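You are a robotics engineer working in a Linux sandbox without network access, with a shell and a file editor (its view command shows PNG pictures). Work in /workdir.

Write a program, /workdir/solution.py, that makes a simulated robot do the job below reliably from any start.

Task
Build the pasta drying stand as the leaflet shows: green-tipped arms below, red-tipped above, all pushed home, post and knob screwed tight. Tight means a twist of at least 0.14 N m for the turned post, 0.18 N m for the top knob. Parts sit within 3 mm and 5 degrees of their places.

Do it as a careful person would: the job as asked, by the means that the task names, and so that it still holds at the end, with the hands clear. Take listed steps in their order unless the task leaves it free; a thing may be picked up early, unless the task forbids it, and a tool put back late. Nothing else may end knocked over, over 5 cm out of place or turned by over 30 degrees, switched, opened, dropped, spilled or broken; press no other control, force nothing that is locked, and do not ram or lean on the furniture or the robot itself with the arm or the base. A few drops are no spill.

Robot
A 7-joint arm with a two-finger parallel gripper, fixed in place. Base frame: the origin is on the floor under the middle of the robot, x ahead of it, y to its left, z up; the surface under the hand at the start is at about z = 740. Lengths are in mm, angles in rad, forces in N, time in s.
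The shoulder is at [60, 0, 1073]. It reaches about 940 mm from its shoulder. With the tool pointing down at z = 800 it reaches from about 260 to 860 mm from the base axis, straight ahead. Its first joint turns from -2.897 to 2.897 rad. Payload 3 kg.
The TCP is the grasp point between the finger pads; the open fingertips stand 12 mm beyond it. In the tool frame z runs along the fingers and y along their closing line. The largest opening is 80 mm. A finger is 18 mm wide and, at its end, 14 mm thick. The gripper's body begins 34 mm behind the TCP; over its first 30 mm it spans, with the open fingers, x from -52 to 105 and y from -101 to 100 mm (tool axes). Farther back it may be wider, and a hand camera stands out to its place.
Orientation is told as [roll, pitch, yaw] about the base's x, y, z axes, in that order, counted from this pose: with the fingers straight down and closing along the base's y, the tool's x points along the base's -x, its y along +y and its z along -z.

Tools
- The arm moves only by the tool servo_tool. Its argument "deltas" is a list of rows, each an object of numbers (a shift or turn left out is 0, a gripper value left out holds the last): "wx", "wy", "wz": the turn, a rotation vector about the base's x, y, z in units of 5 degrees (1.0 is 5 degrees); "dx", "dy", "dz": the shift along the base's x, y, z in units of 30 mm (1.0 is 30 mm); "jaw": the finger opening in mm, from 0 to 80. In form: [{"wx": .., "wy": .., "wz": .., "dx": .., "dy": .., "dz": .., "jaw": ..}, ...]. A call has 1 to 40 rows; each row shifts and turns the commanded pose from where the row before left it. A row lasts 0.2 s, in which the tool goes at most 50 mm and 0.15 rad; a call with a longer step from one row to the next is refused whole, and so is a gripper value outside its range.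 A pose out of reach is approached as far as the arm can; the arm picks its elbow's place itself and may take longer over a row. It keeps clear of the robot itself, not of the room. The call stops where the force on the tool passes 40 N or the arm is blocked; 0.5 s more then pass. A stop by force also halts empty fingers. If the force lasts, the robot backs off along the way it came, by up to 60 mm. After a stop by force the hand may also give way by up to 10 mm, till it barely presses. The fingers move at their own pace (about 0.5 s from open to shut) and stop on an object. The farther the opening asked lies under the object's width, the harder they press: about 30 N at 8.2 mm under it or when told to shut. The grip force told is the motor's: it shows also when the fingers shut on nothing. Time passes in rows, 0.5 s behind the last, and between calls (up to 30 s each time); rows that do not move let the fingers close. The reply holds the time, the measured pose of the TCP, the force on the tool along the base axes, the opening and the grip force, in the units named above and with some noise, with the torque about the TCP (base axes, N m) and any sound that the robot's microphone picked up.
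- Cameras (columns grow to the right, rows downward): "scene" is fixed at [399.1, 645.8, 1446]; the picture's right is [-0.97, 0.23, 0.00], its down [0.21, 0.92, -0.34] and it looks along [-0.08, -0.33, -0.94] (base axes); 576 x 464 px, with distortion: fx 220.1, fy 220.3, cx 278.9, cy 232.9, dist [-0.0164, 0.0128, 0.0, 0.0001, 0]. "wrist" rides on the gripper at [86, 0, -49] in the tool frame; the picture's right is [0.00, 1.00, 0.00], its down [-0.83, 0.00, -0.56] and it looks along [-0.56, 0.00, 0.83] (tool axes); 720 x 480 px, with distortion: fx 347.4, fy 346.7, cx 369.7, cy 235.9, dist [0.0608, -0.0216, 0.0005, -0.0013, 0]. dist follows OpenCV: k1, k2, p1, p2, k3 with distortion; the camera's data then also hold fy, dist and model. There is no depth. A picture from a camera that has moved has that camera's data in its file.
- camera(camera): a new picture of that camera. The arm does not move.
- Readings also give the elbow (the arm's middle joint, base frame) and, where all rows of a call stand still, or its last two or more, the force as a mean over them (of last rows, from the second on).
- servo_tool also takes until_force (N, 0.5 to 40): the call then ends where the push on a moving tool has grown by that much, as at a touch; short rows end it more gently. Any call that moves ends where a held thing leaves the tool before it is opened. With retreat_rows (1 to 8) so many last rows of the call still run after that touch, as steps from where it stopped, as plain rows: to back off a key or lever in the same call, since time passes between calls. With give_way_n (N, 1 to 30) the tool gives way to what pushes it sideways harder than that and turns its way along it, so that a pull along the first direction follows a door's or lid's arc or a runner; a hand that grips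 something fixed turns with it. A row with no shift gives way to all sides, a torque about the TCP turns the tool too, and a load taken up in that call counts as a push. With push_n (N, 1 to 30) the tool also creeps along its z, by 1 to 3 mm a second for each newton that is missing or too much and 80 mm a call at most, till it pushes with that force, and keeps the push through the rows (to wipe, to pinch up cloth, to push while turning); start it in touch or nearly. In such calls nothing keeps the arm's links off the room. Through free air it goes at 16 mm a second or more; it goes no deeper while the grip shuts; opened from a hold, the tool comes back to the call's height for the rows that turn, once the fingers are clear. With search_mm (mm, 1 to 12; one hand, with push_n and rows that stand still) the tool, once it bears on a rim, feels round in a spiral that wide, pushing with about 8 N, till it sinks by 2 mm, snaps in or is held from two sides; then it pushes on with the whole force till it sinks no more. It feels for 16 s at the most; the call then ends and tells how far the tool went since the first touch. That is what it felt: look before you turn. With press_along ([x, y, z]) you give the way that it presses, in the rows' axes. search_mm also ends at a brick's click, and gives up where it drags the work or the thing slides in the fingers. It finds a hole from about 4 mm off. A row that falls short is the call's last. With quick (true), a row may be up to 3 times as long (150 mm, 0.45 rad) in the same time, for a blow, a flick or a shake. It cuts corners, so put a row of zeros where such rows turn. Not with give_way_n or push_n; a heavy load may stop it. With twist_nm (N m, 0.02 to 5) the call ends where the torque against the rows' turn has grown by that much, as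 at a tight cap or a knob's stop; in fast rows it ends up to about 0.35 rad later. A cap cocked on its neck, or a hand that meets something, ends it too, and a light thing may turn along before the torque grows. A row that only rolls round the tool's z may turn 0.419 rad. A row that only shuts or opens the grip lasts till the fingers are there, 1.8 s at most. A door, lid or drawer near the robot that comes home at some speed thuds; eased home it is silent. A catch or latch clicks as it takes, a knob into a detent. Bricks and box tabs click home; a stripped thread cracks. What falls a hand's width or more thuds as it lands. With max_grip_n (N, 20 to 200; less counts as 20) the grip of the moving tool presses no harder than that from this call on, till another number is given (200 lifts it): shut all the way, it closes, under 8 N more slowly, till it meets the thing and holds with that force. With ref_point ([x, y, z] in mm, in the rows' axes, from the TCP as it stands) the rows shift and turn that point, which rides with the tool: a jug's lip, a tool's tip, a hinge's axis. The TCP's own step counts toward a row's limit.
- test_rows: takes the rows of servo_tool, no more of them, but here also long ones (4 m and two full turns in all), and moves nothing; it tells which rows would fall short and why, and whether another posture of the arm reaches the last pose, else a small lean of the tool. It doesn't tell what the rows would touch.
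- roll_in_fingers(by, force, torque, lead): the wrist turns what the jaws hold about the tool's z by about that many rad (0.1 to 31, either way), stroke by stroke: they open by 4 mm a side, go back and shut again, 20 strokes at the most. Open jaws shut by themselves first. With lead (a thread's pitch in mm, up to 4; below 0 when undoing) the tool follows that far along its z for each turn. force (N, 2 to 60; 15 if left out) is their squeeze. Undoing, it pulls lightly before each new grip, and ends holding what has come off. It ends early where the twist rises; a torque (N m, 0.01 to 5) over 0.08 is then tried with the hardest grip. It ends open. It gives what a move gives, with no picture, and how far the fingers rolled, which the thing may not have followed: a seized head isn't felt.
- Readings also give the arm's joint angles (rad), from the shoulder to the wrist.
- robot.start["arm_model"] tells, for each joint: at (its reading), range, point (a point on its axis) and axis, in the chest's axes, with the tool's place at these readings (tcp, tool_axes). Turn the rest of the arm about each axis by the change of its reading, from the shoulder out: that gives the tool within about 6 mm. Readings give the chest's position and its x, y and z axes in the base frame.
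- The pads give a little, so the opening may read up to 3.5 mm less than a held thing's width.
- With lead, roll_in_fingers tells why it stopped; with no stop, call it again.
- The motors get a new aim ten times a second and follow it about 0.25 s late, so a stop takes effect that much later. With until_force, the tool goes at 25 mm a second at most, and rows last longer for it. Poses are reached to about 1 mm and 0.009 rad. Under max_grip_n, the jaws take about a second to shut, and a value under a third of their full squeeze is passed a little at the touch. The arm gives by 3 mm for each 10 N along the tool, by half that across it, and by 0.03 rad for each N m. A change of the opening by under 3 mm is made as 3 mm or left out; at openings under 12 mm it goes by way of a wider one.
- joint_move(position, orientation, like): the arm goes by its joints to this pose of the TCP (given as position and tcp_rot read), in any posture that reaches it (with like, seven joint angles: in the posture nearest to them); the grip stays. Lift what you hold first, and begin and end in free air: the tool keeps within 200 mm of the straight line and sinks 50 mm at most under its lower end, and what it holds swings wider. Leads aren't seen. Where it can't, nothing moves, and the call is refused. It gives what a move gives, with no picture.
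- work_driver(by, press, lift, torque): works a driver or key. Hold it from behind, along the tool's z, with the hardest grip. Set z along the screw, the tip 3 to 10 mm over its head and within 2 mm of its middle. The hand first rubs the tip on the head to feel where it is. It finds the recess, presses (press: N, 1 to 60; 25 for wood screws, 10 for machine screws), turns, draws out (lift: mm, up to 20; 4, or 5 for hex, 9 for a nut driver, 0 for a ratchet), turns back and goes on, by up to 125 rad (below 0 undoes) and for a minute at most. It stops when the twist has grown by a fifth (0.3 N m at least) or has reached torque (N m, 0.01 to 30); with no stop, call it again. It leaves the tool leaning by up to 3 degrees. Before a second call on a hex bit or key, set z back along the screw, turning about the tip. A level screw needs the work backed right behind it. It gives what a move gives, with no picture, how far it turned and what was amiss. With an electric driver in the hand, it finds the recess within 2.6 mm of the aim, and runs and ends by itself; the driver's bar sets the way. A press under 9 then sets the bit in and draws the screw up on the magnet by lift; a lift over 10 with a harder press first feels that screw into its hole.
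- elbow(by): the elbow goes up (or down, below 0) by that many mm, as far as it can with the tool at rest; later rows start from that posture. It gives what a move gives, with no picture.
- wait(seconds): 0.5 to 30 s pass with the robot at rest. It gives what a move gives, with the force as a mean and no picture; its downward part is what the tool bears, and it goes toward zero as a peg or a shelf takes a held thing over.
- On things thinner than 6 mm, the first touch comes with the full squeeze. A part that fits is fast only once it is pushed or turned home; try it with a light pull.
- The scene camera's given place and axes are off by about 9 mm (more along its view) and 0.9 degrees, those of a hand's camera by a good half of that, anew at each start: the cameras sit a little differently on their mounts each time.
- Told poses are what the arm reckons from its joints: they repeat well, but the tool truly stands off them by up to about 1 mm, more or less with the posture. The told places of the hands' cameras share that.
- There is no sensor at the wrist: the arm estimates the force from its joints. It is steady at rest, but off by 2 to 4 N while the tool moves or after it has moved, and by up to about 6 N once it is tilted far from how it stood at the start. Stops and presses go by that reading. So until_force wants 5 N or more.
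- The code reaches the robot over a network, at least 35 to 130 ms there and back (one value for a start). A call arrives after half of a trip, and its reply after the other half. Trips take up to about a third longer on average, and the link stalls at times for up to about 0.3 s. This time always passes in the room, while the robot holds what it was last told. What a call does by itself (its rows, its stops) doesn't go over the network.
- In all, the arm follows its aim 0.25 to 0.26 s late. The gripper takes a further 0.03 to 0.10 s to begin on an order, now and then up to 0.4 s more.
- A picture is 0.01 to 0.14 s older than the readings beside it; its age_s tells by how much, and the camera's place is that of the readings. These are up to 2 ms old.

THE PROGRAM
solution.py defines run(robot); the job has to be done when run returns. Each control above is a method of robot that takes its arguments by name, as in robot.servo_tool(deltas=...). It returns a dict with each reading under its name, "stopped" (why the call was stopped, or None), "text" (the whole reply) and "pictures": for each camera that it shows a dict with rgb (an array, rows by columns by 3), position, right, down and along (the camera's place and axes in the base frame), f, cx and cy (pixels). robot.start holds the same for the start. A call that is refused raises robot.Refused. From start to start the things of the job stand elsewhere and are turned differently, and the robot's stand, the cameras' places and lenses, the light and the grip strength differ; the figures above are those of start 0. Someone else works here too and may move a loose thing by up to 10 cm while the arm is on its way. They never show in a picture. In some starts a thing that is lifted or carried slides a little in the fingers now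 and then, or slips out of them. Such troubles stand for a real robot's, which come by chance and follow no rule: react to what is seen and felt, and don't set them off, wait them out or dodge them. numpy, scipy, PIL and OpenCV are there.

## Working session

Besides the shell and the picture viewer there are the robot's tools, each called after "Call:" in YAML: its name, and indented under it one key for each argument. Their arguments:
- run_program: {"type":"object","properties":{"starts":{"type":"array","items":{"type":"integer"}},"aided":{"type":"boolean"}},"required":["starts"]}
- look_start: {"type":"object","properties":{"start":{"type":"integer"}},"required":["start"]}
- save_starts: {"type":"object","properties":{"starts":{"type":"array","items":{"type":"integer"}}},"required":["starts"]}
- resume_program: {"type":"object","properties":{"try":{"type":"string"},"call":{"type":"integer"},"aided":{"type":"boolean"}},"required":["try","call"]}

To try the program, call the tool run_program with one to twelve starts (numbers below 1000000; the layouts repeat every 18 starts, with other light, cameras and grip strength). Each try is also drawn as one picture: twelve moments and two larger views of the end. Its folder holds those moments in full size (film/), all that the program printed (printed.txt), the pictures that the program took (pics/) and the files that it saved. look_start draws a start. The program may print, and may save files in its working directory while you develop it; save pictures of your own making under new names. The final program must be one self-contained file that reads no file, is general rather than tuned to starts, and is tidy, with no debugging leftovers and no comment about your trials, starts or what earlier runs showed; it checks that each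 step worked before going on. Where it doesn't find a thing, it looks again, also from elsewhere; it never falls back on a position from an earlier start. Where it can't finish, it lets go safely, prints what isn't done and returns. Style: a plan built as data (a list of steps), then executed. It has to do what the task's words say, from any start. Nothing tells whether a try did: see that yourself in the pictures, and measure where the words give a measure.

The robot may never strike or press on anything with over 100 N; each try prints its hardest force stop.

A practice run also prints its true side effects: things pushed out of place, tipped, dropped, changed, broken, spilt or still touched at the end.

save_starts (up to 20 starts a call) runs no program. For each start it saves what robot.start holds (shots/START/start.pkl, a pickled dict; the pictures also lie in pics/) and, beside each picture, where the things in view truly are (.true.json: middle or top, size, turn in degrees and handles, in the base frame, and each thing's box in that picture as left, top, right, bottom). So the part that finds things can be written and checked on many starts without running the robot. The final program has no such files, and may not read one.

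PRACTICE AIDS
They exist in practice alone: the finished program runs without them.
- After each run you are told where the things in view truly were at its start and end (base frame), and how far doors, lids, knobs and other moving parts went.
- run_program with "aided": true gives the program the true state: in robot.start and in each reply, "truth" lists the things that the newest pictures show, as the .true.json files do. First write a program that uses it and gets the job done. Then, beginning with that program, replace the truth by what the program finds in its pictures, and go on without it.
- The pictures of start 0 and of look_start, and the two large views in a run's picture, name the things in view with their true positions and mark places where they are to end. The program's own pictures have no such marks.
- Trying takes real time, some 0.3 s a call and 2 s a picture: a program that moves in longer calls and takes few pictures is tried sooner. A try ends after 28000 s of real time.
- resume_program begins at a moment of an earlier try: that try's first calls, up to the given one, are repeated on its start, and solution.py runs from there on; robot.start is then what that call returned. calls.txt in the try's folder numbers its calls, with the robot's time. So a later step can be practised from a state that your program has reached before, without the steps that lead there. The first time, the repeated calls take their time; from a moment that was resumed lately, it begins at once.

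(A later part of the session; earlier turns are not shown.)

```bash
cd /workdir && cat src/c_vision.py
```

```text
# ------------------------------------------------------------------------------------- vision

def ramp(values, zero, one):
    return np.clip((values - zero) / (one - zero), 0, 1)


def sample(image, pixels):
    """The image at a two-dimensional array of (column, row) places."""
    return cv2.remap(image, pixels.astype(np.float32), None, cv2.INTER_LINEAR, borderMode=cv2.BORDER_REPLICATE)


def materials(rgb):
    """For each material, how much each pixel looks like it."""
    smooth = cv2.GaussianBlur(rgb, (0, 0), 0.8)
    red, green, blue = np.log(smooth + 8).transpose(2, 0, 1)
    tint, hue = np.hypot(red - green, green - blue), np.degrees(np.arctan2(green - blue, red - green))
    table = ramp(blue - red, 0.05, 0.16) * ramp(green - red, -0.05, 0.02)
    level = np.median(smooth[..., 1][table > 0.5]) if table.mean() > 0.02 else np.median(smooth[..., 1])
    light = smooth[..., 1] / level
    pale = 0.5 * ramp(light, 0.2, 0.5) + 0.5 * ramp(light, 1.0, 1.5)
    maps = {"table": table,
            "white": ramp(tint, 0.15, 0.07) * pale,
            "paper": ramp(tint, 0.26, 0.16) * ramp(blue - red, 0.16, 0.05) * pale,
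            "wood": ramp(tint, 0.18, 0.3) * ramp(hue + 6 * ramp(light, 0.3, 0.9), 50, 56) * ramp(hue, 95, 80),
            "red": ramp(tint, 0.4, 0.65) * ramp(np.abs(hue), 27, 18),
            "green": ramp(tint, 0.25, 0.45) * ramp(np.abs(hue - 132), 35, 22)}
    brown = ramp(red - blue, 0.02, 0.14) * ramp(light, 1.1, 0.7)
    plain = (1 - maps["wood"]) * (1 - maps["red"] * ramp(light, 0.1, 0.2)) * (1 - maps["green"])
    maps["dark"] = np.maximum(brown, ramp(light, 0.2, 0.1)) * plain
    maps["steel"] = 1 - table
    maps["bright"] = 0.4 * maps["white"] + 0.8 * np.log(np.maximum(light, 0.8))
    return {name: values.astype(np.float32) for name, values in maps.items()}


def camera_place(picture):
    return frame(picture["position"], picture["right"], picture["along"])


class View:
    """One picture of the hand's camera."""

    def __init__(self, picture, eyes, tool, hand_things):
        self.eyes, self.tool, self.hand_things = eyes, tool, hand_things
        self.told = camera_place(picture)
        self.focal = np.array([picture["f"], picture.get("fy", picture["f"])])
        self.centre = np.array([picture["cx"], picture["cy"]])
        self.distortion = picture.get("dist", np.zeros(5))
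        self.rgb = picture["rgb"].astype(np.float32)
        self.maps = materials(self.rgb * eyes.balance)

    @property
    def camera(self):
        return self.told @ self.eyes.mount

    def pixels(self, local):
        """Where points, given in the camera's frame, show; far outside for those out of view."""
        flat = local[..., :2] / np.maximum(local[..., 2:], 1e-3)
        flat = flat / np.maximum(norm(flat, axis=-1, keepdims=True) / 1.6, 1)
        (x, y), square = np.moveaxis(flat, -1, 0), (flat ** 2).sum(axis=-1)
        k1, k2, p1, p2, k3 = self.distortion
        scale = 1 + square * (k1 + square * (k2 + square * k3)) + 2 * p1 * y + 2 * p2 * x
        return np.stack([x * scale + p2 * square, y * scale + p1 * square], axis=-1) * self.focal + self.centre

    def project(self, points):
        return self.pixels(apply(inv(self.camera), points))

    def shows(self, pixels, border=0):
        return ((pixels >= border) & (pixels <= np.array(self.rgb.shape[1::-1]) - 1 - border)).all(axis=-1)

    def cover(self, things):
        """The pixels that the things hide."""
        mask = np.zeros(self.rgb.shape[:2], np.uint8)
        for thing in things:
            for piece in thing.part.pieces:
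                hull = cv2.convexHull(self.project(apply(thing.place, piece.points)).astype(np.int32))
                cv2.fillConvexPoly(mask, hull, 1)
        return cv2.dilate(mask, np.ones((7, 7))).astype(np.float32)

    def outline(self, thing, piece, bodies):
        """Points on the piece's outline that nothing hides, and the outward normals in the picture."""
        camera = self.camera
        local = apply(inv(camera) @ thing.place, piece.points)
        local = local[local[:, 2] > 5]
        if len(local) < 4:
            return np.zeros((0, 3)), np.zeros((0, 2))
        flat = local[:, :2] / local[:, 2:]
        loop = cv2.convexHull(flat.astype(np.float32), returnPoints=False).ravel()
        loop = np.r_[loop, loop[0]]
        arc = np.r_[0, np.cumsum(norm(np.diff(flat[loop], axis=0), axis=1))] * self.focal[0]
        steps = np.arange(1, arc[-1] - 1, max(3, arc[-1] / 300))
        rays = np.column_stack([flat, 1 / local[:, 2]])[loop]
        here, ahead = (np.column_stack([np.interp(s, arc, values) for values in rays.T]) for s in (steps, steps + 0.5))
        here, ahead = (np.column_stack([r[:, :2], np.ones(len(r))]) / r[:, 2:] for r in (here, ahead))
        keep = self.shows(self.pixels(here), 5)
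        points, tangents = apply(camera, here[keep]), self.pixels(ahead[keep]) - self.pixels(here[keep])
        keep = np.ones(len(points), bool)
        for other, body in bodies:
            if body is not piece or other is not thing:
                back = inv(other.place)
                entry = body.entry(apply(back, origin(camera)), apply(back, points))
                keep &= entry > (1e6 if body.material in (piece.material, "finger") else 0.995)
        return points[keep], unit(tangents[keep])[:, ::-1] * (1, -1)

    def hole_evidence(self, hub):
        """Above 0 where the hub's low and high holes are as its pose says, below where they are swapped."""
        tone = np.log(cv2.GaussianBlur(self.rgb, (0, 0), 0.8).sum(axis=2) + 20)
        spot = np.vstack([np.c_[np.zeros(12), ring(radius, 12)] for radius in (1.5, 3.5, 5.5, 7.5)])
        evidence = 0.0
        for face in range(8):
            side = hub.place @ pose(turn=Z * face * np.pi / 4) @ pose(X * HUB_FLAT)
            facing = axis(side, 0) @ unit(origin(self.camera) - apply(side, Z * 26))
            pixels = np.array([self.project(apply(side, spot + Z * height)) for height in HOLE_HEIGHTS])
            if facing > 0.15 and self.shows(pixels).all():
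                low, high = sample(tone, pixels).std(axis=1) + 0.01
                evidence += facing * np.log(low / high) * (-1) ** face
        return evidence

    def pin_evidence(self, post):
        """How much the place of the post's pin shows the streaks of polished steel."""
        side = unit(np.cross(axis(post.place), post.middle - origin(self.camera)))
        spine = apply(post.place, np.outer(np.arange(POST_WOOD + 12, POST_LENGTH - 10, 4), Z))
        pixels = self.project(spine[:, None] + np.outer(np.arange(-4, 5), side))
        other = np.max([sample(self.maps[name], pixels) for name in ("table", "wood", "dark")], axis=0)
        contrast = sample(np.log(self.rgb.sum(axis=2) + 20), pixels).std(axis=1)
        return np.median(contrast) * (1 - other).mean() * self.shows(pixels).all()

    def edges(self, points, normals, material, reach):
        """How far along each normal the material ends, in pixels, and how clear that edge is.

        With a reach (mm) the edge is sought that far by colour; without, close by and exactly."""
        local = apply(inv(self.camera), points)
        spans = np.clip(max(reach, 0.7) * self.focal[0] / local[:, 2], 2.5, 60)[:, None]
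        ticks = np.arange(-np.ceil(spans.max()) - 4, np.ceil(spans.max()) + 4.1, 0.5)
        places = self.pixels(local)[:, None] + ticks[:, None] * normals[:, None]
        likeness = cv2.blur(sample(self.maps[material], places), (5, 1))
        drop = likeness[:, :-12] - likeness[:, 12:]
        colours = cv2.GaussianBlur(sample(self.rgb, places), (5, 1), 1.0)
        slope = norm(colours[:, 7:-5] - colours[:, 5:-7], axis=2)
        ticks, rows = ticks[6:-6], np.arange(len(points))
        if material == "steel":
            drop = np.maximum(drop, 0.3)
        cue = slope if reach == 0 else drop * (1 + ramp(slope, 0, 40))
        best = np.argmax(cue * (np.abs(ticks) <= spans) * (1 - 0.4 * (ticks / spans) ** 2), axis=1).clip(1, len(ticks) - 2)
        before, peak, after = (cue[rows, best + k] for k in (-1, 0, 1))
        offsets = ticks[best] + 0.5 * np.clip((after - before) / np.maximum(2 * (2 * peak - before - after), 1e-6), -0.5, 0.5)
        clarity = ramp(drop[rows, best], 0.05, 0.3) * ramp(slope[rows, best], 2, 10)
        return offsets, clarity * self.shows(places[rows, best + 6], 3)


@dataclass
class Fit:
    motion: np.ndarray      # takes the things from where they were thought to be to where they are
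    support: dict           # by material: the share of the outline that lies on an edge

    @property
    def quality(self):
        return np.mean(list(self.support.values())) if self.support else 0.0


class Eyes:
    """Finds and measures things with the hand's camera, whose mount it also calibrates."""

    def __init__(self, robot, hand):
        self.robot, self.hand = robot, hand
        self.seat = inv(hand.place) @ camera_place(robot.start["pictures"]["wrist"])    # as told, on the tool
        self.mount = np.eye(4)      # from the told place to the true one
        self.balance = np.ones(3, np.float32)
        self.calibrated = False

    def look(self):
        hand = self.hand
        picture = self.robot.camera(camera="wrist")["pictures"]["wrist"]
        tool = camera_place(picture) @ inv(self.seat)
        things = [Thing(fingers(hand.gap), tool)] + ([hand.held.moved(tool)] if hand.held else [])
        return View(picture, self, tool, things)

    def set_balance(self, views):
        """Takes the camera's colour cast out of these and all later views, going by the table's colour."""
        table = np.vstack([view.rgb[view.maps["table"] > 0.5] for view in views])
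        if len(table):
            balance = TABLE_COLOUR / np.median(table, axis=0)
            self.balance = (balance / balance.mean()).astype(np.float32)
            for view in views:
                view.maps = materials(view.rgb * self.balance)

    def fit(self, views, things, basis, spread, reach=10.0, hiders=(), mount_spread=(0,) * 6):
        """Moves the things as one body till their outlines lie on the edges in the views.

        The spreads are the expected shifts and turns of the things, along the axes of basis, and
        of the camera on its mount; reach is how far the edges may be from where they are expected."""
        spread = np.r_[spread, mount_spread] * np.tile(np.repeat([1, DEG], 3), 2)
        state, mount = np.zeros(12), self.mount
        for share in (1, 1, 0.6, 0.35, 0.2, 0.1, 0, 0, 0):
            motion = basis @ pose(*(state * spread)[:6].reshape(2, 3)) @ inv(basis)
            rows, offsets, clarity, kinds = self.measure(views, [thing.moved(motion) for thing in things],
                                                         motion @ basis, reach * share, hiders)
            if len(offsets) < 12:
                self.mount = mount
                return Fit(np.eye(4), {})
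            rows, change = rows * spread, np.zeros(12)
            weight = clarity * min(1, 150 * len(views) / len(offsets))
            for width in (8, 4, 2, 1) if share else (2, 1, 1):
                misses = (offsets - rows @ change) / (width * (0.6 + reach * share / 5))
                weighted = rows.T * (weight / (1 + misses ** 2) ** 2)
                change = np.linalg.solve(weighted @ rows + np.eye(12), weighted @ offsets - state)
            state += change
            self.mount = mount @ pose(*(state * spread)[6:].reshape(2, 3))
        on_edge = clarity * ramp(np.abs(offsets - rows @ change), 2.0, 1.0)
        support = {kind: on_edge[kinds == kind].mean() for kind in set(kinds.tolist()) if (kinds == kind).sum() > 7}
        return Fit(basis @ pose(*(state * spread)[:6].reshape(2, 3)) @ inv(basis), support)

    def best_fit(self, views, things, starts, basis, spread, reach, hiders=()):
        """The best of the fits that begin with each of the starts, which are motions of the things."""
        fits = [self.fit(views, [thing.moved(start) for thing in things], basis, spread, reach, hiders)
                for start in starts]
        return max((Fit(fit.motion @ start, fit.support) for fit, start in zip(fits, starts)),
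                   key=lambda fit: fit.quality)

    def slide(self, views, guesses, reach, hiders=(), lean=0):
        """Slides each guess over the table to its edges.  Gives the one that fits best, and how well.

        With a lean (degrees) it may also rise and tilt, as where it rests on something else."""
        results = []
        for guess in guesses:
            spin = 0 if guess.part in (FOOT, KNOB) and not guess.lying else 10
            fit = self.fit(views, [guess], pose(guess.middle), (reach, reach, lean, lean, lean, spin), reach, hiders)
            results.append((guess.moved(fit.motion), fit.quality))
        thing, quality = max(results, key=lambda result: result[1])
        if thing.part is POST and len(views) > 1:       # its wood looks alike from both ends
            ways = [thing, Thing(POST, thing.place @ pose(Z * POST_WOOD, X * np.pi))]
            thing = max(ways, key=lambda way: sum(view.pin_evidence(way) for view in views))
        return thing, quality

    @staticmethod
    def measure(views, things, basis, reach, hiders):
        """For each outline point: how it moves with the things and the mount, and where its edge is."""
        found = [(np.zeros((0, 12)), [], [], [])]
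        parts = [thing.part for thing in things]
        for view in views:
            around = things + list(hiders) + [thing for thing in view.hand_things if thing.part not in parts]
            bodies = [(thing, piece) for thing in around for piece in thing.part.pieces]
            for thing, piece in bodies[:sum(len(part.pieces) for part in parts)]:
                points, normals = view.outline(thing, piece, bodies) if piece.material else ([], [])
                if len(points):
                    local = apply(inv(view.camera), points)
                    pull = np.column_stack([((view.pixels(local + step / 100) - view.pixels(local)) * normals).sum(axis=1) * 100
                                            for step in np.eye(3)])
                    turned_pull = pull @ view.camera[:3, :3].T @ basis[:3, :3]
                    rows = np.hstack([turned_pull, np.cross(apply(inv(basis), points), turned_pull),
                                      -pull, -np.cross(local, pull)])
                    offsets, clarity = view.edges(points, normals, piece.material, reach)
                    scale = np.minimum(local[:, 2] / 130, 1)        # close by, a pixel is finer than the model
                    found.append((rows * scale[:, None], offsets * scale, clarity, [piece.material] * len(points)))
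        return [np.concatenate(column) for column in zip(*found)]


def ring(radius, count=16):
    return np.array([heading(a)[:2] * radius for a in np.arange(count) * 2 * np.pi / count])


def strip(first, last, *sides):
    return grid(np.linspace(first, last, 2 + int(abs(last - first) / 12)), sides)


class Chart:
    """The views joined into a map of the materials in a level plane."""

    CELL = 2.5

    def __init__(self, views, height, centre, radius, hiders=()):
        self.corner = centre[:2] - radius
        ticks = np.arange(0, 2 * radius, self.CELL)
        points = np.stack(np.broadcast_arrays(self.corner[0] + ticks, self.corner[1] + ticks[:, None], height), axis=-1)
        self.maps, total = dict.fromkeys(views[0].maps, 0), 1e-9
        for view in views:
            pixels = view.project(points)
            steepness = np.abs(unit(points - origin(view.camera))[..., 2])
            weight = view.shows(pixels) * (1 - sample(view.cover([*view.hand_things, *hiders]), pixels)) * steepness ** 12
            self.maps = {name: values + weight * sample(view.maps[name], pixels) for name, values in self.maps.items()}
            total = total + weight
        self.maps = {name: (values / total).astype(np.float32) for name, values in self.maps.items()}

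    def table(self):
        """The outline of the table top."""
        mask = cv2.morphologyEx((self.maps["table"] > 0.5).astype(np.uint8), cv2.MORPH_CLOSE, np.ones((5, 5)))
        mask = cv2.morphologyEx(mask, cv2.MORPH_OPEN, np.ones((9, 9)))
        patches = cv2.findContours(mask, cv2.RETR_EXTERNAL, cv2.CHAIN_APPROX_SIMPLE)[0]
        if not patches:
            raise Setback("the table is not in view")
        hull = cv2.convexHull(max(patches, key=cv2.contourArea))
        return (hull * self.CELL + self.corner).astype(np.float32)

    def matches(self, pattern, turns, table, count, apart):
        """The best places and turns for a pattern, a list of (material, present or not, points)."""
        inside = np.zeros(self.maps["table"].shape, np.uint8)
        cv2.fillConvexPoly(inside, ((table - self.corner) / self.CELL).astype(np.int32), 1)
        seeds = np.argwhere((self.maps[pattern[0][0]] > 0.4) & (inside > 0))[:, ::-1]
        seeds = seeds[::1 + len(seeds) // 6000]
        if not len(seeds):
            return []
        scores = np.ones((len(turns), len(seeds)))
        for index, turn in enumerate(turns):
            for material, present, points in pattern:
                share = sample(self.maps[material], seeds[:, None] + points @ pose(turn=Z * turn)[:2, :2].T / self.CELL).mean(axis=1)
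                scores[index] *= share if present else 1 - share
        best, turn, found = scores.max(axis=0), np.asarray(turns)[scores.argmax(axis=0)], []
        places = seeds * self.CELL + self.corner
        while len(found) < count and best.max() > 0.2:
            index = best.argmax()
            found.append((places[index], turn[index], best[index]))
            best = np.where(norm(places - places[index], axis=1) < apart, 0, best)
        return found


def arm_pattern(part):
    shaft = (-25, 25 - part.length)
    return [(part.pieces[1].material, True, strip(-8, 8, 0)), ("wood", True, strip(*shaft, 0)),
            ("wood", False, strip(*shaft, -13, 13))]


def on_side(part, height, way=X):
    return frame(Z * height - way * part.length / 2, Z, way)


# For each part: its pattern from above, the turns to try, and the poses it may have in the pattern.
ALL_ROUND = np.arange(0, 360, 4) * DEG
LOOKS = {
    LEAFLET: ([("paper", True, strip(0, 10, *range(-195, 196, 30))),
               ("table", True, strip(-35, -22, *range(-195, 196, 30))),
               ("paper", False, strip(-5, 10, -245, -230)), ("paper", False, strip(-5, 10, 230, 245))],
              ALL_ROUND, [pose(-X * 10, Y * LEAFLET_LEAN)]),
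    FOOT: ([("white", True, np.vstack([ring(30), ring(66)])), ("white", False, ring(94))], [0], [pose()]),
    POST: ([("wood", True, strip(-60, 60, -9, 0, 9)), ("wood", False, strip(-60, 60, -28, 28)),
            ("wood", False, grid((-92, 92), (-10, 10)))],
           ALL_ROUND, [frame(Z * 18 - X * POST_WOOD / 2, Z, X)]),
    HUB: ([("dark", True, np.vstack([ring(12), ring(22)])), ("dark", False, ring(50)), ("wood", False, ring(22))],
          [0], [pose(turn=Z * turn * DEG) for turn in (0, 15, 30)]),
    KNOB: ([("wood", True, np.vstack([ring(4), ring(10)])), ("wood", False, ring(26))], [0], [pose()]),
    **{part: (arm_pattern(part), ALL_ROUND,
              [frame((TIP_LENGTH / 2 - part.length, 0, height), Z, X) for height in (RACK_HEIGHT, 6)])
       for part in (GREEN, RED)}}


def resting_poses(thing):
    """The ways in which a thing may have come to rest where it is."""
    part, spot = thing.part, pose([*thing.middle[:2], TABLE_Z])
    if part in (HUB, KNOB):
        lies = LOOKS[part][2] + [on_side(part, part.width / 2, heading(a)) for a in np.arange(0, 360, 20) * DEG]
    else:
        way = heading(bearing(axis(thing.place)))
        lies = [on_side(part, height, way) for height in ((18,) if part is POST else (RACK_HEIGHT, 6))]
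    return [Thing(part, spot @ lie) for lie in lies]
```

```bash
cd /workdir && cat src/d_motion.py
```

```text
# ------------------------------------------------------------------- kinematics and clearance

HAND_DOWN = np.diag([-1.0, 1.0, -1.0])
FAR_REACH = 680.0       # how far out the hand goes while it is high up


def balls(radius, xs, ys, zs):
    return grid(xs, ys, zs, [radius])


HAND_BALLS = np.vstack([balls(16, (-36, -12, 12, 30), np.linspace(-85, 85, 8), (-50, -85)),
                        balls(20, (58, 87), (-8, 8), (-54,)),
                        balls(25, (-60, 60), (0,), (-125,)),
                        balls(48, (0,), (0,), (-125, -165, -207, -245))])


def finger_balls(gap):
    one = np.vstack([balls(0, (-9, 0, 9), (0, 14), (12,)), balls(7, (-2, 2), (7,), (5, -5)), balls(11, (0,), (13,), (-22,))])
    return np.vstack([(one + (0, gap / 2, 0, 0)) * (1, side, 1, 1) for side in (-1, 1)])


def room_for(tools, tool_balls, obstacles):
    """For each pose of the tool, the least distance from its balls to the obstacles and the table."""
    centres = tool_balls[:, :3] @ tools[:, :3, :3].transpose(0, 2, 1) + tools[:, None, :3, 3]
    distances = [centres[..., 2] - TABLE_Z] + [thing.distance(centres) for thing in obstacles]
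    return (np.min(distances, axis=0) - tool_balls[:, 3]).min(axis=1)


def part_balls(thing):
    rows = [(*apply(thing.place, Z * z), piece.high[1]) for piece in thing.part.pieces
            for z in np.linspace(piece.low[2], piece.high[2], 2 + int((piece.high[2] - piece.low[2]) / 15))]
    return np.array(rows)


class Kinematics:
    """The arm's own model, worked out for many postures at once."""

    def __init__(self, start):
        model = start["arm_model"]
        chest_x, _, chest_z = start["chest axes"]
        chest = frame(start["chest position"], chest_x, chest_z)
        self.rest = np.array(model["at"])
        self.low, self.high = np.transpose(model["range"])
        self.points = apply(chest, model["point"])
        self.axes = unit(np.array(model["axis"]) @ chest[:3, :3].T)
        self.tool = chest @ frame(model["tcp"], model["tool_axes"][0], model["tool_axes"][2])
        self.shoulder = self.points[0]

    def outward(self, point):
        """The level line from the shoulder to a point."""
        return (point - self.shoulder) * (1, 1, 0)

    def forward(self, joints):
        """The tool's poses, and a point and the axis of each joint."""
        motion = np.tile(np.eye(4), (len(joints), 1, 1))
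        points, axes = [], []
        for point, line, change in zip(self.points, self.axes, (joints - self.rest).T):
            points.append(motion[:, :3, :3] @ point + motion[:, :3, 3])
            axes.append(motion[:, :3, :3] @ line)
            step = np.tile(np.eye(4), (len(joints), 1, 1))
            step[:, :3, :3] = Rotation.from_rotvec(np.outer(change, line)).as_matrix()
            step[:, :3, 3] = point - step[:, :3, :3] @ point
            motion = motion @ step
        return motion @ self.tool, np.stack(points, axis=1), np.stack(axes, axis=1)

    def solve(self, goals, seeds, margin=0.2):
        """The postures near the seeds that reach the goals, and whether each does."""
        goals, low, high = np.array(goals), self.low + margin, self.high - margin
        joints = np.clip(seeds, low, high)
        reached, busy = np.zeros(len(joints), bool), np.arange(len(joints))
        for _ in range(60):
            tools, points, axes = self.forward(joints[busy])
            turn = Rotation.from_matrix(goals[busy, :3, :3] @ tools[:, :3, :3].transpose(0, 2, 1)).as_rotvec()
            error = np.hstack([(goals[busy, :3, 3] - tools[:, :3, 3]) / 300, turn])
            reached[busy] = norm(error, axis=1) < 1e-3
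            jacobian = np.concatenate([np.cross(axes, tools[:, None, :3, 3] - points) / 300, axes], axis=2)
            ease = np.tile([1, 1, 0.5, 1, 1, 1, 1], (len(busy), 1))
            for _ in range(2):
                eased = jacobian * ease[..., None]
                square = eased.transpose(0, 2, 1) @ eased + 1e-3 * np.eye(6)
                step = ease * (eased @ np.linalg.solve(square, error[..., None]))[..., 0]
                ease = ease * ~np.where(step < 0, joints[busy] <= low, joints[busy] >= high)
            step *= 0.4 / np.maximum(np.abs(step).max(axis=1, keepdims=True), 0.4)
            joints[busy] = np.clip(joints[busy] + step, low, high)
            busy = busy[~reached[busy]]
            if not len(busy):
                break
        return joints, reached

    def seeds(self, goal):
        """Postures to solve from: with the elbow up and to either side, or with the wrist bent."""
        out = bearing(self.outward(origin(goal)))
        if axis(goal)[2] > -0.5:
            side = np.sign(np.cross(heading(out), axis(goal))[2])
            return [[out - 0.4 * side, 0.5, 0, 2, -side * twist, 1.5, roll]
                    for twist in (-1.3, 1.3) for roll in (-2.4, -0.8, 0.8)]
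        roll = wrap(out - bearing(-axis(goal, 0)) + 0.8) - 0.8
        return [[out - swivel, 0.5, swivel, 2, 0, 1, roll] for swivel in (0, -1.2, 1.2)]

    def awkwardness(self, joints):
        """Grows as the elbow leaves the top of its circle and as joints near their ends."""
        _, points, _ = self.forward(joints)
        side = unit(np.cross(points[:, 4] - self.shoulder, Z))
        swing = np.abs(((points[:, 3] - self.shoulder) * side).sum(axis=1))
        slack = np.minimum(joints - self.low, self.high - joints)
        stretch = np.maximum(1.0 - joints[:, 3], 0)
        return swing / 60 + 8 * np.maximum(0.5 - slack, 0).sum(axis=1) + 25 * stretch ** 2 + np.abs(joints[:, 2]) / 2

    def clearance(self, joints, tool_balls, obstacles):
        """For each posture, the least distance from the arm to the obstacles and to the table."""
        tools, points, axes = self.forward(joints)
        elbow, wrist = points[:, 3], points[:, 4]
        links = [(wrist + axes[:, 5] * 85, 47), (wrist + axes[:, 5] * 85 - axes[:, 4] * 70, 45),
                 ((wrist + tools[:, :3, 3] - tools[:, :3, 2] * 207) / 2, 52), (wrist, 57)]
        links += [(wrist + (elbow - wrist) * share, 65) for share in (0.25, 0.5, 0.75, 1.0)]
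        on_tool = tool_balls[:, :3] @ tools[:, :3, :3].transpose(0, 2, 1) + tools[:, None, :3, 3]
        centres = np.concatenate([on_tool, np.stack([centre for centre, _ in links], axis=1)], axis=1)
        radii = np.r_[tool_balls[:, 3], [radius for _, radius in links]]
        over_table = (centres[..., 2] - TABLE_Z - radii).min(axis=1)
        apart = np.full(len(joints), 100.0)
        for thing in obstacles:
            apart = np.minimum(apart, (thing.distance(centres) - radii).min(axis=1))
        return apart, over_table


# ------------------------------------------------------------------------------------ the hand

class Hand:
    """The robot's controls in terms of poses; keeps track of the aim and of what is held."""

    def __init__(self, robot):
        self.robot = robot
        self.kinematics = Kinematics(robot.start)
        self.held = None        # a Thing, placed in the tool's frame
        self.note(robot.start)
        self.aim = self.place

    def note(self, reply):
        self.reply = reply
        self.place = pose(reply["position"])
        self.place[:3, :3] = Rotation.from_euler("xyz", reply["tcp_rot"]).as_matrix() @ HAND_DOWN
        self.joints = np.array(reply["joint angles"])
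        self.force, self.torque = np.array(reply["wrist_force"]), np.array(reply["ft_torque"])
        self.gap = reply["finger_gap"]
        if reply["stopped"]:
            self.aim = self.place

    def check_hold(self):
        if self.held and self.gap < self.held.part.width * 0.6 - 2:
            name, self.held = self.held.part.name, None
            raise Setback(f"the {name} slipped out of the fingers")

    def follow(self, aims, step=40.0, swing=0.14, jaw=None, **options):
        """Moves the tool through the poses.  Tells whether it got there without a stop."""
        rows = []
        for aim in aims:
            shift, turn = difference(self.aim, aim)
            count = int(np.ceil(max(norm(shift) / step, norm(turn) / swing, 1)))
            values = np.r_[shift / 30, turn / (5 * DEG)] / count
            row = dict(zip(("dx", "dy", "dz", "wx", "wy", "wz"), values.tolist()))
            rows += [row if jaw is None else dict(row, jaw=float(jaw))] * count
            self.aim = aim
        for first in range(0, len(rows), 40):
            self.note(self.robot.servo_tool(deltas=rows[first:first + 40], **options))
            self.check_hold()
            if self.reply["stopped"]:
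                return False
        return True

    def go(self, aim, **options):
        """A straight move on which nothing should be met."""
        if not self.follow([aim], **options):
            raise Setback(f"a move was stopped: {self.reply['stopped']}")

    def shift(self, by, **options):
        self.go(pose(by) @ self.aim, **options)

    def feel(self, by, force=8, step=4):
        """A slow move that ends at a touch.  Tells whether there was one."""
        return not self.follow([pose(by) @ self.aim], step=step, until_force=force)

    def settle(self, goal, point=(0, 0, 0)):
        """Goes to a pose and trims the aim till a point of the tool reads right."""
        self.go(goal, step=20)
        for _ in range(5):
            error = apply(goal, point) - apply(self.place, point)
            if norm(error) < 0.45 or norm(origin(self.aim) - origin(goal)) > 2.5:
                break
            self.shift(error * 0.7)

    def set_jaw(self, opening):
        """A limit on the grip, even a high one, makes it shut gently.  A force stop halts it, so it is told again."""
        for _ in range(3):
            if self.follow([self.aim], jaw=opening, max_grip_n=200 if opening else 100):
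                break

    def release(self, opening):
        """Lets go.  A pad that clings keeps the fingers short of the opening, and is rocked free."""
        self.held = None
        self.set_jaw(opening)
        for tilt in (3, 4, 5):
            if opening - self.gap > 1.05:
                self.follow([self.aim @ pose(turn=Y * side * tilt * DEG) for side in (1, -1, 0)])

    def swing_to(self, joints):
        """A move by the joints, which also fixes the elbow's place."""
        goal = self.kinematics.forward(joints[None])[0][0]
        with warnings.catch_warnings():
            warnings.simplefilter("ignore")     # Euler angles are not unique for a level hand
            angles = Rotation.from_matrix(goal[:3, :3] @ HAND_DOWN).as_euler("xyz")
        reply = self.robot.joint_move(position=origin(goal).tolist(), orientation=angles.tolist(), like=joints.tolist())
        self.aim = goal
        self.note(reply)
        self.check_hold()
        if self.reply["stopped"]:
            raise Setback(f"a move was stopped: {self.reply['stopped']}")

    def roll(self, **options):
        """Screws down what is between the fingers.  Tells how far they rolled and why they stopped."""
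        self.note(self.robot.roll_in_fingers(**options))
        self.aim = self.place
        rolled = re.search(r"fingers rolled: (-?[\d.]+)", self.reply["text"])
        return float(rolled[1]) if rolled else 0.0, self.reply["stopped"]

    @property
    def body(self):
        """The hand and what it holds, as balls in the tool's frame."""
        return np.vstack([HAND_BALLS, finger_balls(self.gap)] + ([part_balls(self.held)] if self.held else []))

    def choose(self, options, obstacles, room=20.0):
        """The best of the options, each a cost and a run of tool poses that ends at the work.

        Gives its index and the posture for its first pose."""
        if not options:
            raise NoRoom("there is no room for the fingers")
        kinematics = self.kinematics
        trials = [(index, seed) for index, (_, run) in enumerate(options) for seed in kinematics.seeds(run[-1])]
        indices, joints = np.array([index for index, _ in trials]), np.array([seed for _, seed in trials])
        strain, apart = np.zeros(len(trials)), np.full(len(trials), np.inf)
        for stage in reversed(range(len(options[0][1]))):
            joints, reached = kinematics.solve([options[index][1][stage] for index in indices], joints)
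            indices, joints, strain, apart = (values[reached] for values in (indices, joints, strain, apart))
            if not len(indices):
                raise NoRoom("the place is out of reach")
            distance, over_table = kinematics.clearance(joints, HAND_BALLS, obstacles)
            apart = np.minimum(apart, np.where(over_table < 1, -1, distance))
            strain = np.maximum(strain, kinematics.awkwardness(joints))
        crowding = 20 * np.maximum(1 - apart / room, 0) ** 2 + np.where(apart < 1, 1000, 0)
        way = np.abs(joints - self.joints).sum(axis=1) / 5
        best = np.argmin(np.array([options[index][0] for index in indices]) + strain + crowding + way)
        if apart[best] < 1:
            raise NoRoom("there is no room for the hand")
        return indices[best], joints[best]

    def raised(self, joints, height):
        """The poses and postures on the way up to a height, drawing in where the reach calls for it."""
        kinematics = self.kinematics
        start = kinematics.forward(joints[None])[0][0]
        rise, out = max(height - origin(start)[2], 0), kinematics.outward(origin(start))
        inward = unit(out) * min(max(norm(out) - FAR_REACH, 0), rise)
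        run = [start] + between(start, pose(Z * rise - inward) @ start, 1 + int(rise / 25))
        postures, reached = kinematics.solve(run, np.tile(joints, (len(run), 1)), margin=0.03)
        return run[-1], postures, reached.all()

    def travel(self, joints, obstacles):
        """Goes to a posture: up as far as needed, across by the joints, and down."""
        kinematics, body = self.kinematics, self.body
        routes = []
        for height in TABLE_Z + np.array([0, 130, 190, 250, 310, 370, 430]):
            (top, up, can_rise), (_, down, can_sink) = self.raised(self.joints, height), self.raised(joints, height)
            if can_rise and can_sink:
                across = np.linspace(up[-1], down[-1], 3 + int(np.abs(down[-1] - up[-1]).max() / 0.05))
                upright = np.minimum(*kinematics.clearance(np.vstack([up, down]), body, obstacles))
                ends = min(upright[0], upright[len(up)], 10)
                room = min(np.minimum(*kinematics.clearance(across, body, obstacles)).min(), 30)
                routes.append((min(room, upright.min() - ends + 30) - height / 1000, top, across))
                if room == 30 and upright.min() >= ends:
                    break
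        if not routes or max(route[0] for route in routes) < 5:
            raise NoRoom("there is no free way for the arm")
        _, top, across = max(routes, key=lambda route: route[0])
        if norm(origin(top) - origin(self.place)) > 5:
            self.go(top)
        self.swing(across)
        goal = kinematics.forward(joints[None])[0][0]
        if norm(origin(goal) - origin(self.aim)) > 2:
            self.go(goal)

    def swing(self, postures):
        """A move by the joints, split till the robot takes it and the tool keeps near a straight line."""
        tools = self.kinematics.forward(postures)[0]
        path = tools[:, :3, 3]
        stray = norm(path - np.linspace(path[0], path[-1], len(path)), axis=1).max()
        sag = min(path[0, 2], path[-1, 2]) - path[:, 2].min()
        if stray < 120 and sag < 25:
            with suppress(self.robot.Refused):
                return self.swing_to(postures[-1])
        if len(path) < 4:
            return self.go(tools[-1])
        half = len(path) // 2
        self.swing(postures[:half + 1])
        self.swing(postures[half:])
```

```bash
cd /workdir && cat src/e_scene.py
```

```text
# -------------------------------------------------------------------------- what is on the table

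STOCK = {POST: 1, GREEN: 4, RED: 4, HUB: 1, KNOB: 1}
GOOD_FIT = 0.4          # the least share of an outline that has to lie on edges


class Scene:
    """Knows where the things are, and looks for them with the hand's camera."""

    def __init__(self, hand, eyes):
        self.hand, self.eyes = hand, eyes
        self.table = None
        self.stand = np.eye(4)
        self.built = [Thing(FOOT, SEAT[FOOT])]      # placed in the stand's frame
        self.loose, self.leaflet, self.racks = [], [], {}
        self.sweeps = 0

    @property
    def standing(self):
        return [thing.moved(self.stand) for thing in self.built]

    def fitted(self, part):
        return [thing for thing in self.built if thing.part is part]

    def obstacles(self, *left_out):
        things = self.standing + self.loose + self.leaflet + list(self.racks.values())
        return [thing for thing in things if thing not in left_out and thing.part not in left_out]

    def visit(self, options, *left_out):
        """Takes the hand to the first pose of the option that suits the arm best.  Gives that option's index."""
        hand = self.hand
        index, joints = hand.choose(options, self.obstacles(*left_out))
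        hand.travel(joints, self.obstacles())
        return index

    def look_at(self, point, yaw, height, side=0.0):
        """A picture of a point from so high over it; yaw 0 looks away from the robot."""
        inward, options = bearing(-self.hand.kinematics.outward(point)), []
        for change in (0, -20, 20, -40, 40):
            back = heading(inward + (yaw + change) * DEG)
            place = point + Z * height + back * (0.6 * height - 56) + np.cross(Z, back) * side
            options.append((abs(change) / 10, [frame(place, back, -Z)]))
        self.visit(options)
        return self.eyes.look()

    def sweep(self):
        """Pictures from high up, as far to either side as the table goes; from other places each time."""
        kinematics = self.hand.kinematics
        first = bearing(kinematics.outward(origin(self.stand if self.leaflet else self.hand.place)))
        turn, reach = ((0, 500), (-0.2, 450), (0.15, 540))[self.sweeps % 3]
        self.sweeps += 1

        def look(step):
            out = heading(first + turn + step * 0.55)
            place = kinematics.shoulder * (1, 1, 0) + out * reach + Z * (TABLE_Z + 440)
            self.visit([(0, [frame(place, -out, -Z - out * 0.25)])])
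            return self.eyes.look()

        views = [look(0)]
        for steps, side in (((1, 2, 3), -1), ((-1, -2, -3), 0)):
            view = views[0]
            for step in steps:
                if np.array_split(view.maps["table"], 3, axis=1)[side].mean() < 0.25:
                    break
                view = look(step)
                views.append(view)
        return views

    def chart(self, views, hiders=()):
        return Chart(views, TABLE_Z + 20, self.hand.kinematics.shoulder, 1100, hiders)

    def find(self, views, chart, part, count=1, known=()):
        """The likeliest things of a kind in the views, apart from the known ones."""
        pattern, turns, lies = LOOKS[part]
        results = []
        for place, turn, score in chart.matches(pattern, turns, self.table, count + 3, max(part.width, 20)):
            guesses = [Thing(part, pose([*place, TABLE_Z], Z * turn) @ lie) for lie in lies]
            thing, quality = self.eyes.slide(views, guesses, 25 if part in (LEAFLET, FOOT) else 10, known)
            results.append((score * quality, thing))
        found = []
        for merit, thing in sorted(results, key=lambda result: -result[0]):
            if merit > 0.15 and all(other.distance(thing.middle) > 3 for other in [*known, *found]):
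                found.append(thing)
        return found[:count]

    def missing(self, part):
        """How many parts of a kind are neither in the stand nor known to lie on the table."""
        return STOCK[part] - sum(thing.part is part for thing in self.built + self.loose)

    def survey(self):
        """Finds the stand and, if the hand is empty and does not block the view, the loose parts."""
        views = self.sweep()
        if not self.leaflet:
            self.eyes.set_balance(views)
            chart = self.chart(views)
            self.table = chart.table()
            self.leaflet = self.find(views, chart, LEAFLET)
        feet = self.find(views, self.chart(views, self.leaflet), FOOT)
        if not feet or not self.leaflet:
            raise Setback("the foot or the leaflet is not to be seen")
        self.stand = pose(origin(feet[0].place) - origin(self.stand)) @ self.stand
        if self.eyes.calibrated:
            self.inspect(reach=20)
        else:
            views = self.calibrate(views)
            self.leaflet = [self.eyes.slide(views, self.leaflet, 20)[0]]
        if not self.hand.held:
            self.find_loose(views)

    def find_loose(self, views):
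        chart, before, self.loose = self.chart(views, self.leaflet + self.standing), self.loose, []
        for part in STOCK:
            found = self.find(views, chart, part, self.missing(part), self.obstacles(RACK)) if self.missing(part) else []
            self.loose += found
            if len(found) == 4 and part not in self.racks:
                middle = np.mean([thing.middle for thing in found], axis=0) * (1, 1, 0) + Z * TABLE_Z
                self.racks[part] = Thing(RACK, frame(middle, axis(found[0].place), Z))
        if self.sweeps > 1:
            for thing in self.loose:
                if all(thing.offset(old.place) > 8 for old in before):
                    self.examine(thing)

    def examine(self, thing):
        """Looks from three sides at a thing that has been moved or dropped, to tell how it lies."""
        views = [self.look_at(thing.middle, yaw, 300 if thing.part.length > 100 else 220) for yaw in (-70, 0, 70)]
        hiders = self.obstacles(thing, RACK, LEAFLET)
        flat, flat_quality = self.eyes.slide(views, resting_poses(thing), 15, hiders)
        leaning, leaning_quality = self.eyes.slide(views, resting_poses(flat)[:2] + [flat], 15, hiders, lean=8)
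        thing.place = (leaning if leaning_quality > flat_quality + 0.08 else flat).place

    def calibrate(self, far_views):
        """Works out the camera's place on its mount from the foot seen from all round."""
        eyes, centre = self.eyes, apply(self.stand, Z * FOOT_TOP)
        near_views = [self.look_at(centre, *where) for where in
                      ((-100, 130), (-90, 270, 110), (0, 270, -110), (10, 130), (130, 270), (140, 130))]
        views = far_views + near_views
        for reach in (25, 6):
            fit = eyes.fit(views, self.standing, self.stand, (20, 20, 0, 0, 0, 0), reach, mount_spread=(6, 6, 6, 0.8, 0.8, 0.8))
            self.stand = fit.motion @ self.stand
        if fit.quality < 0.7:
            eyes.mount = np.eye(4)
            raise Setback("the camera could not be calibrated on the foot")
        eyes.calibrated = True
        return views

    def stand_motion(self, views, things, reach, spin=0):
        """How the stand has slid and turned, going by these parts of it."""
        hiders = self.standing[len(things):]
        turns = (0, -15, 15) if spin and reach > 10 else (0,)
        fit = self.eyes.best_fit(views, things, [about(origin(self.stand), Z * turn * DEG) for turn in turns],
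                                 self.stand, (reach, reach, 0, 0, 0, spin), reach, hiders)
        if fit.support.get("bright", 0) < 0.85:     # the rim's three edges are easily mixed up
            toward = heading(bearing(origin(views[0].camera) - origin(self.stand)))
            fit = self.eyes.best_fit(views, things, [pose(toward * nudge) @ fit.motion for nudge in (0, -5, 5)],
                                     self.stand, (3, 3, 0, 0, 0, spin), 1.5, hiders)
        if fit.support.get("bright", 0) < GOOD_FIT:
            raise Setback("the foot is not where it was")
        return fit.motion

    def fit_stand(self, views, reach):
        """Corrects the stand's place, and its turn by the hub or, more exactly, by the arms."""
        core = len(SEAT)
        self.stand = self.stand_motion(views, self.standing[:core], reach, 8 if self.fitted(HUB) else 0) @ self.stand
        if self.standing[core:]:
            fit = self.eyes.fit(views, self.standing[core:], self.stand, (0, 0, 3, 0, 0, 4), 12, self.standing[:core])
            if fit.quality > GOOD_FIT:
                self.stand = self.stand @ pose(turn=Z * bearing(axis(fit.motion, 0)))

    def foot_shift(self, view, limit=6):
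        """How far the foot is from where it is thought to be."""
        shift = origin(self.stand_motion([view], self.standing[:1], 10))
        if norm(shift) > limit:
            raise Setback("the foot is not where it was")
        return shift

    def inspect(self, reach=15):
        """Measures the stand from three sides, looking past what is held."""
        side = 110 if self.hand.held else 0
        views = [self.look_at(apply(self.stand, Z * FOOT_TOP), yaw, 310, side) for yaw in (-80, 0, 80)]
        self.fit_stand(views, reach)
        if self.fitted(HUB) and not self.fitted(GREEN):
            if sum(view.hole_evidence(self.fitted(HUB)[0].moved(self.stand)) for view in views) < 0:
                self.stand = self.stand @ pose(turn=Z * np.pi / 4)
        return views

    def confirm_top(self):
        """Makes sure that the last part put on the stand is there.  Gives how far it is over its seat."""
        views = self.inspect()
        *others, top = self.standing
        fit = self.eyes.fit(views, [top], top.place, (1, 1, 4, 1, 1, 0), 6, others)
        if fit.quality < GOOD_FIT:
            self.built.pop()
            raise Setback(f"the {top.part.name} is not on the stand")
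        return origin(inv(self.stand @ SEAT[top.part]) @ fit.motion @ top.place)[2]

    def seen_hold(self, view, least=0.6):
        """Where the camera sees the held part, in the tool's frame; None if it cannot be made out."""
        held, best = self.hand.held.moved(view.tool), Fit(np.eye(4), {})
        for slides, reach in (([(0, 0, 0)], 10), (grid((0, -12, 12, -24), (0, -6, 6), (0, -12, 12)), 6)):
            starts = [view.tool @ pose((x, 0, z), Y * pitch * DEG) @ inv(view.tool) for x, z, pitch in slides]
            slid, swung = (self.eyes.best_fit([view], [held], starts, view.tool, (6, 0.7, 3, 0, pitch, 0.5), reach)
                           for pitch in (0, 4))
            has_swung = norm(difference(np.eye(4), swung.motion)[1]) > 2 * DEG and swung.quality > slid.quality - 0.02
            fit = swung if has_swung else slid
            best = fit if fit.quality > best.quality + 0.12 else best
            if best.quality > 0.75:
                break
        return inv(view.tool) @ best.motion @ held.place if best.quality > least else None

    def check_hold(self, view):
        """Follows a slide or swing of the held part, where it is more than the picture's own error."""
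        held, seen = self.hand.held, self.seen_hold(view)
        if seen is not None:
            shift, turn = difference(held.place, seen)
            doubt = 2 if held.part is not HUB else 4
            if abs(turn[1]) > doubt * DEG:
                held.place = pose(shift * (1, 0, 1)) @ about(origin(held.place), Y * turn[1]) @ held.place
            else:
                held.place = pose(shift * (1, 0, 1) * (np.abs(shift) > doubt)) @ held.place

    def locate(self, thing):
        """Measures a loose thing from close by.  Gives the motion from where it was thought to be."""
        view = self.eyes.look()
        upright_hub = thing.part is HUB and not thing.lying
        guesses = [thing.moved(about(thing.middle, Z * turn * DEG)) for turn in ((0, -15, 15) if upright_hub else (0,))]
        seen, quality = self.eyes.slide([view], guesses, 10, self.obstacles(thing, RACK, LEAFLET))
        if quality < GOOD_FIT:
            raise Setback(f"the {thing.part.name} is not where it was")
        motion, thing.place = seen.place @ inv(thing.place), seen.place
        return motion
```

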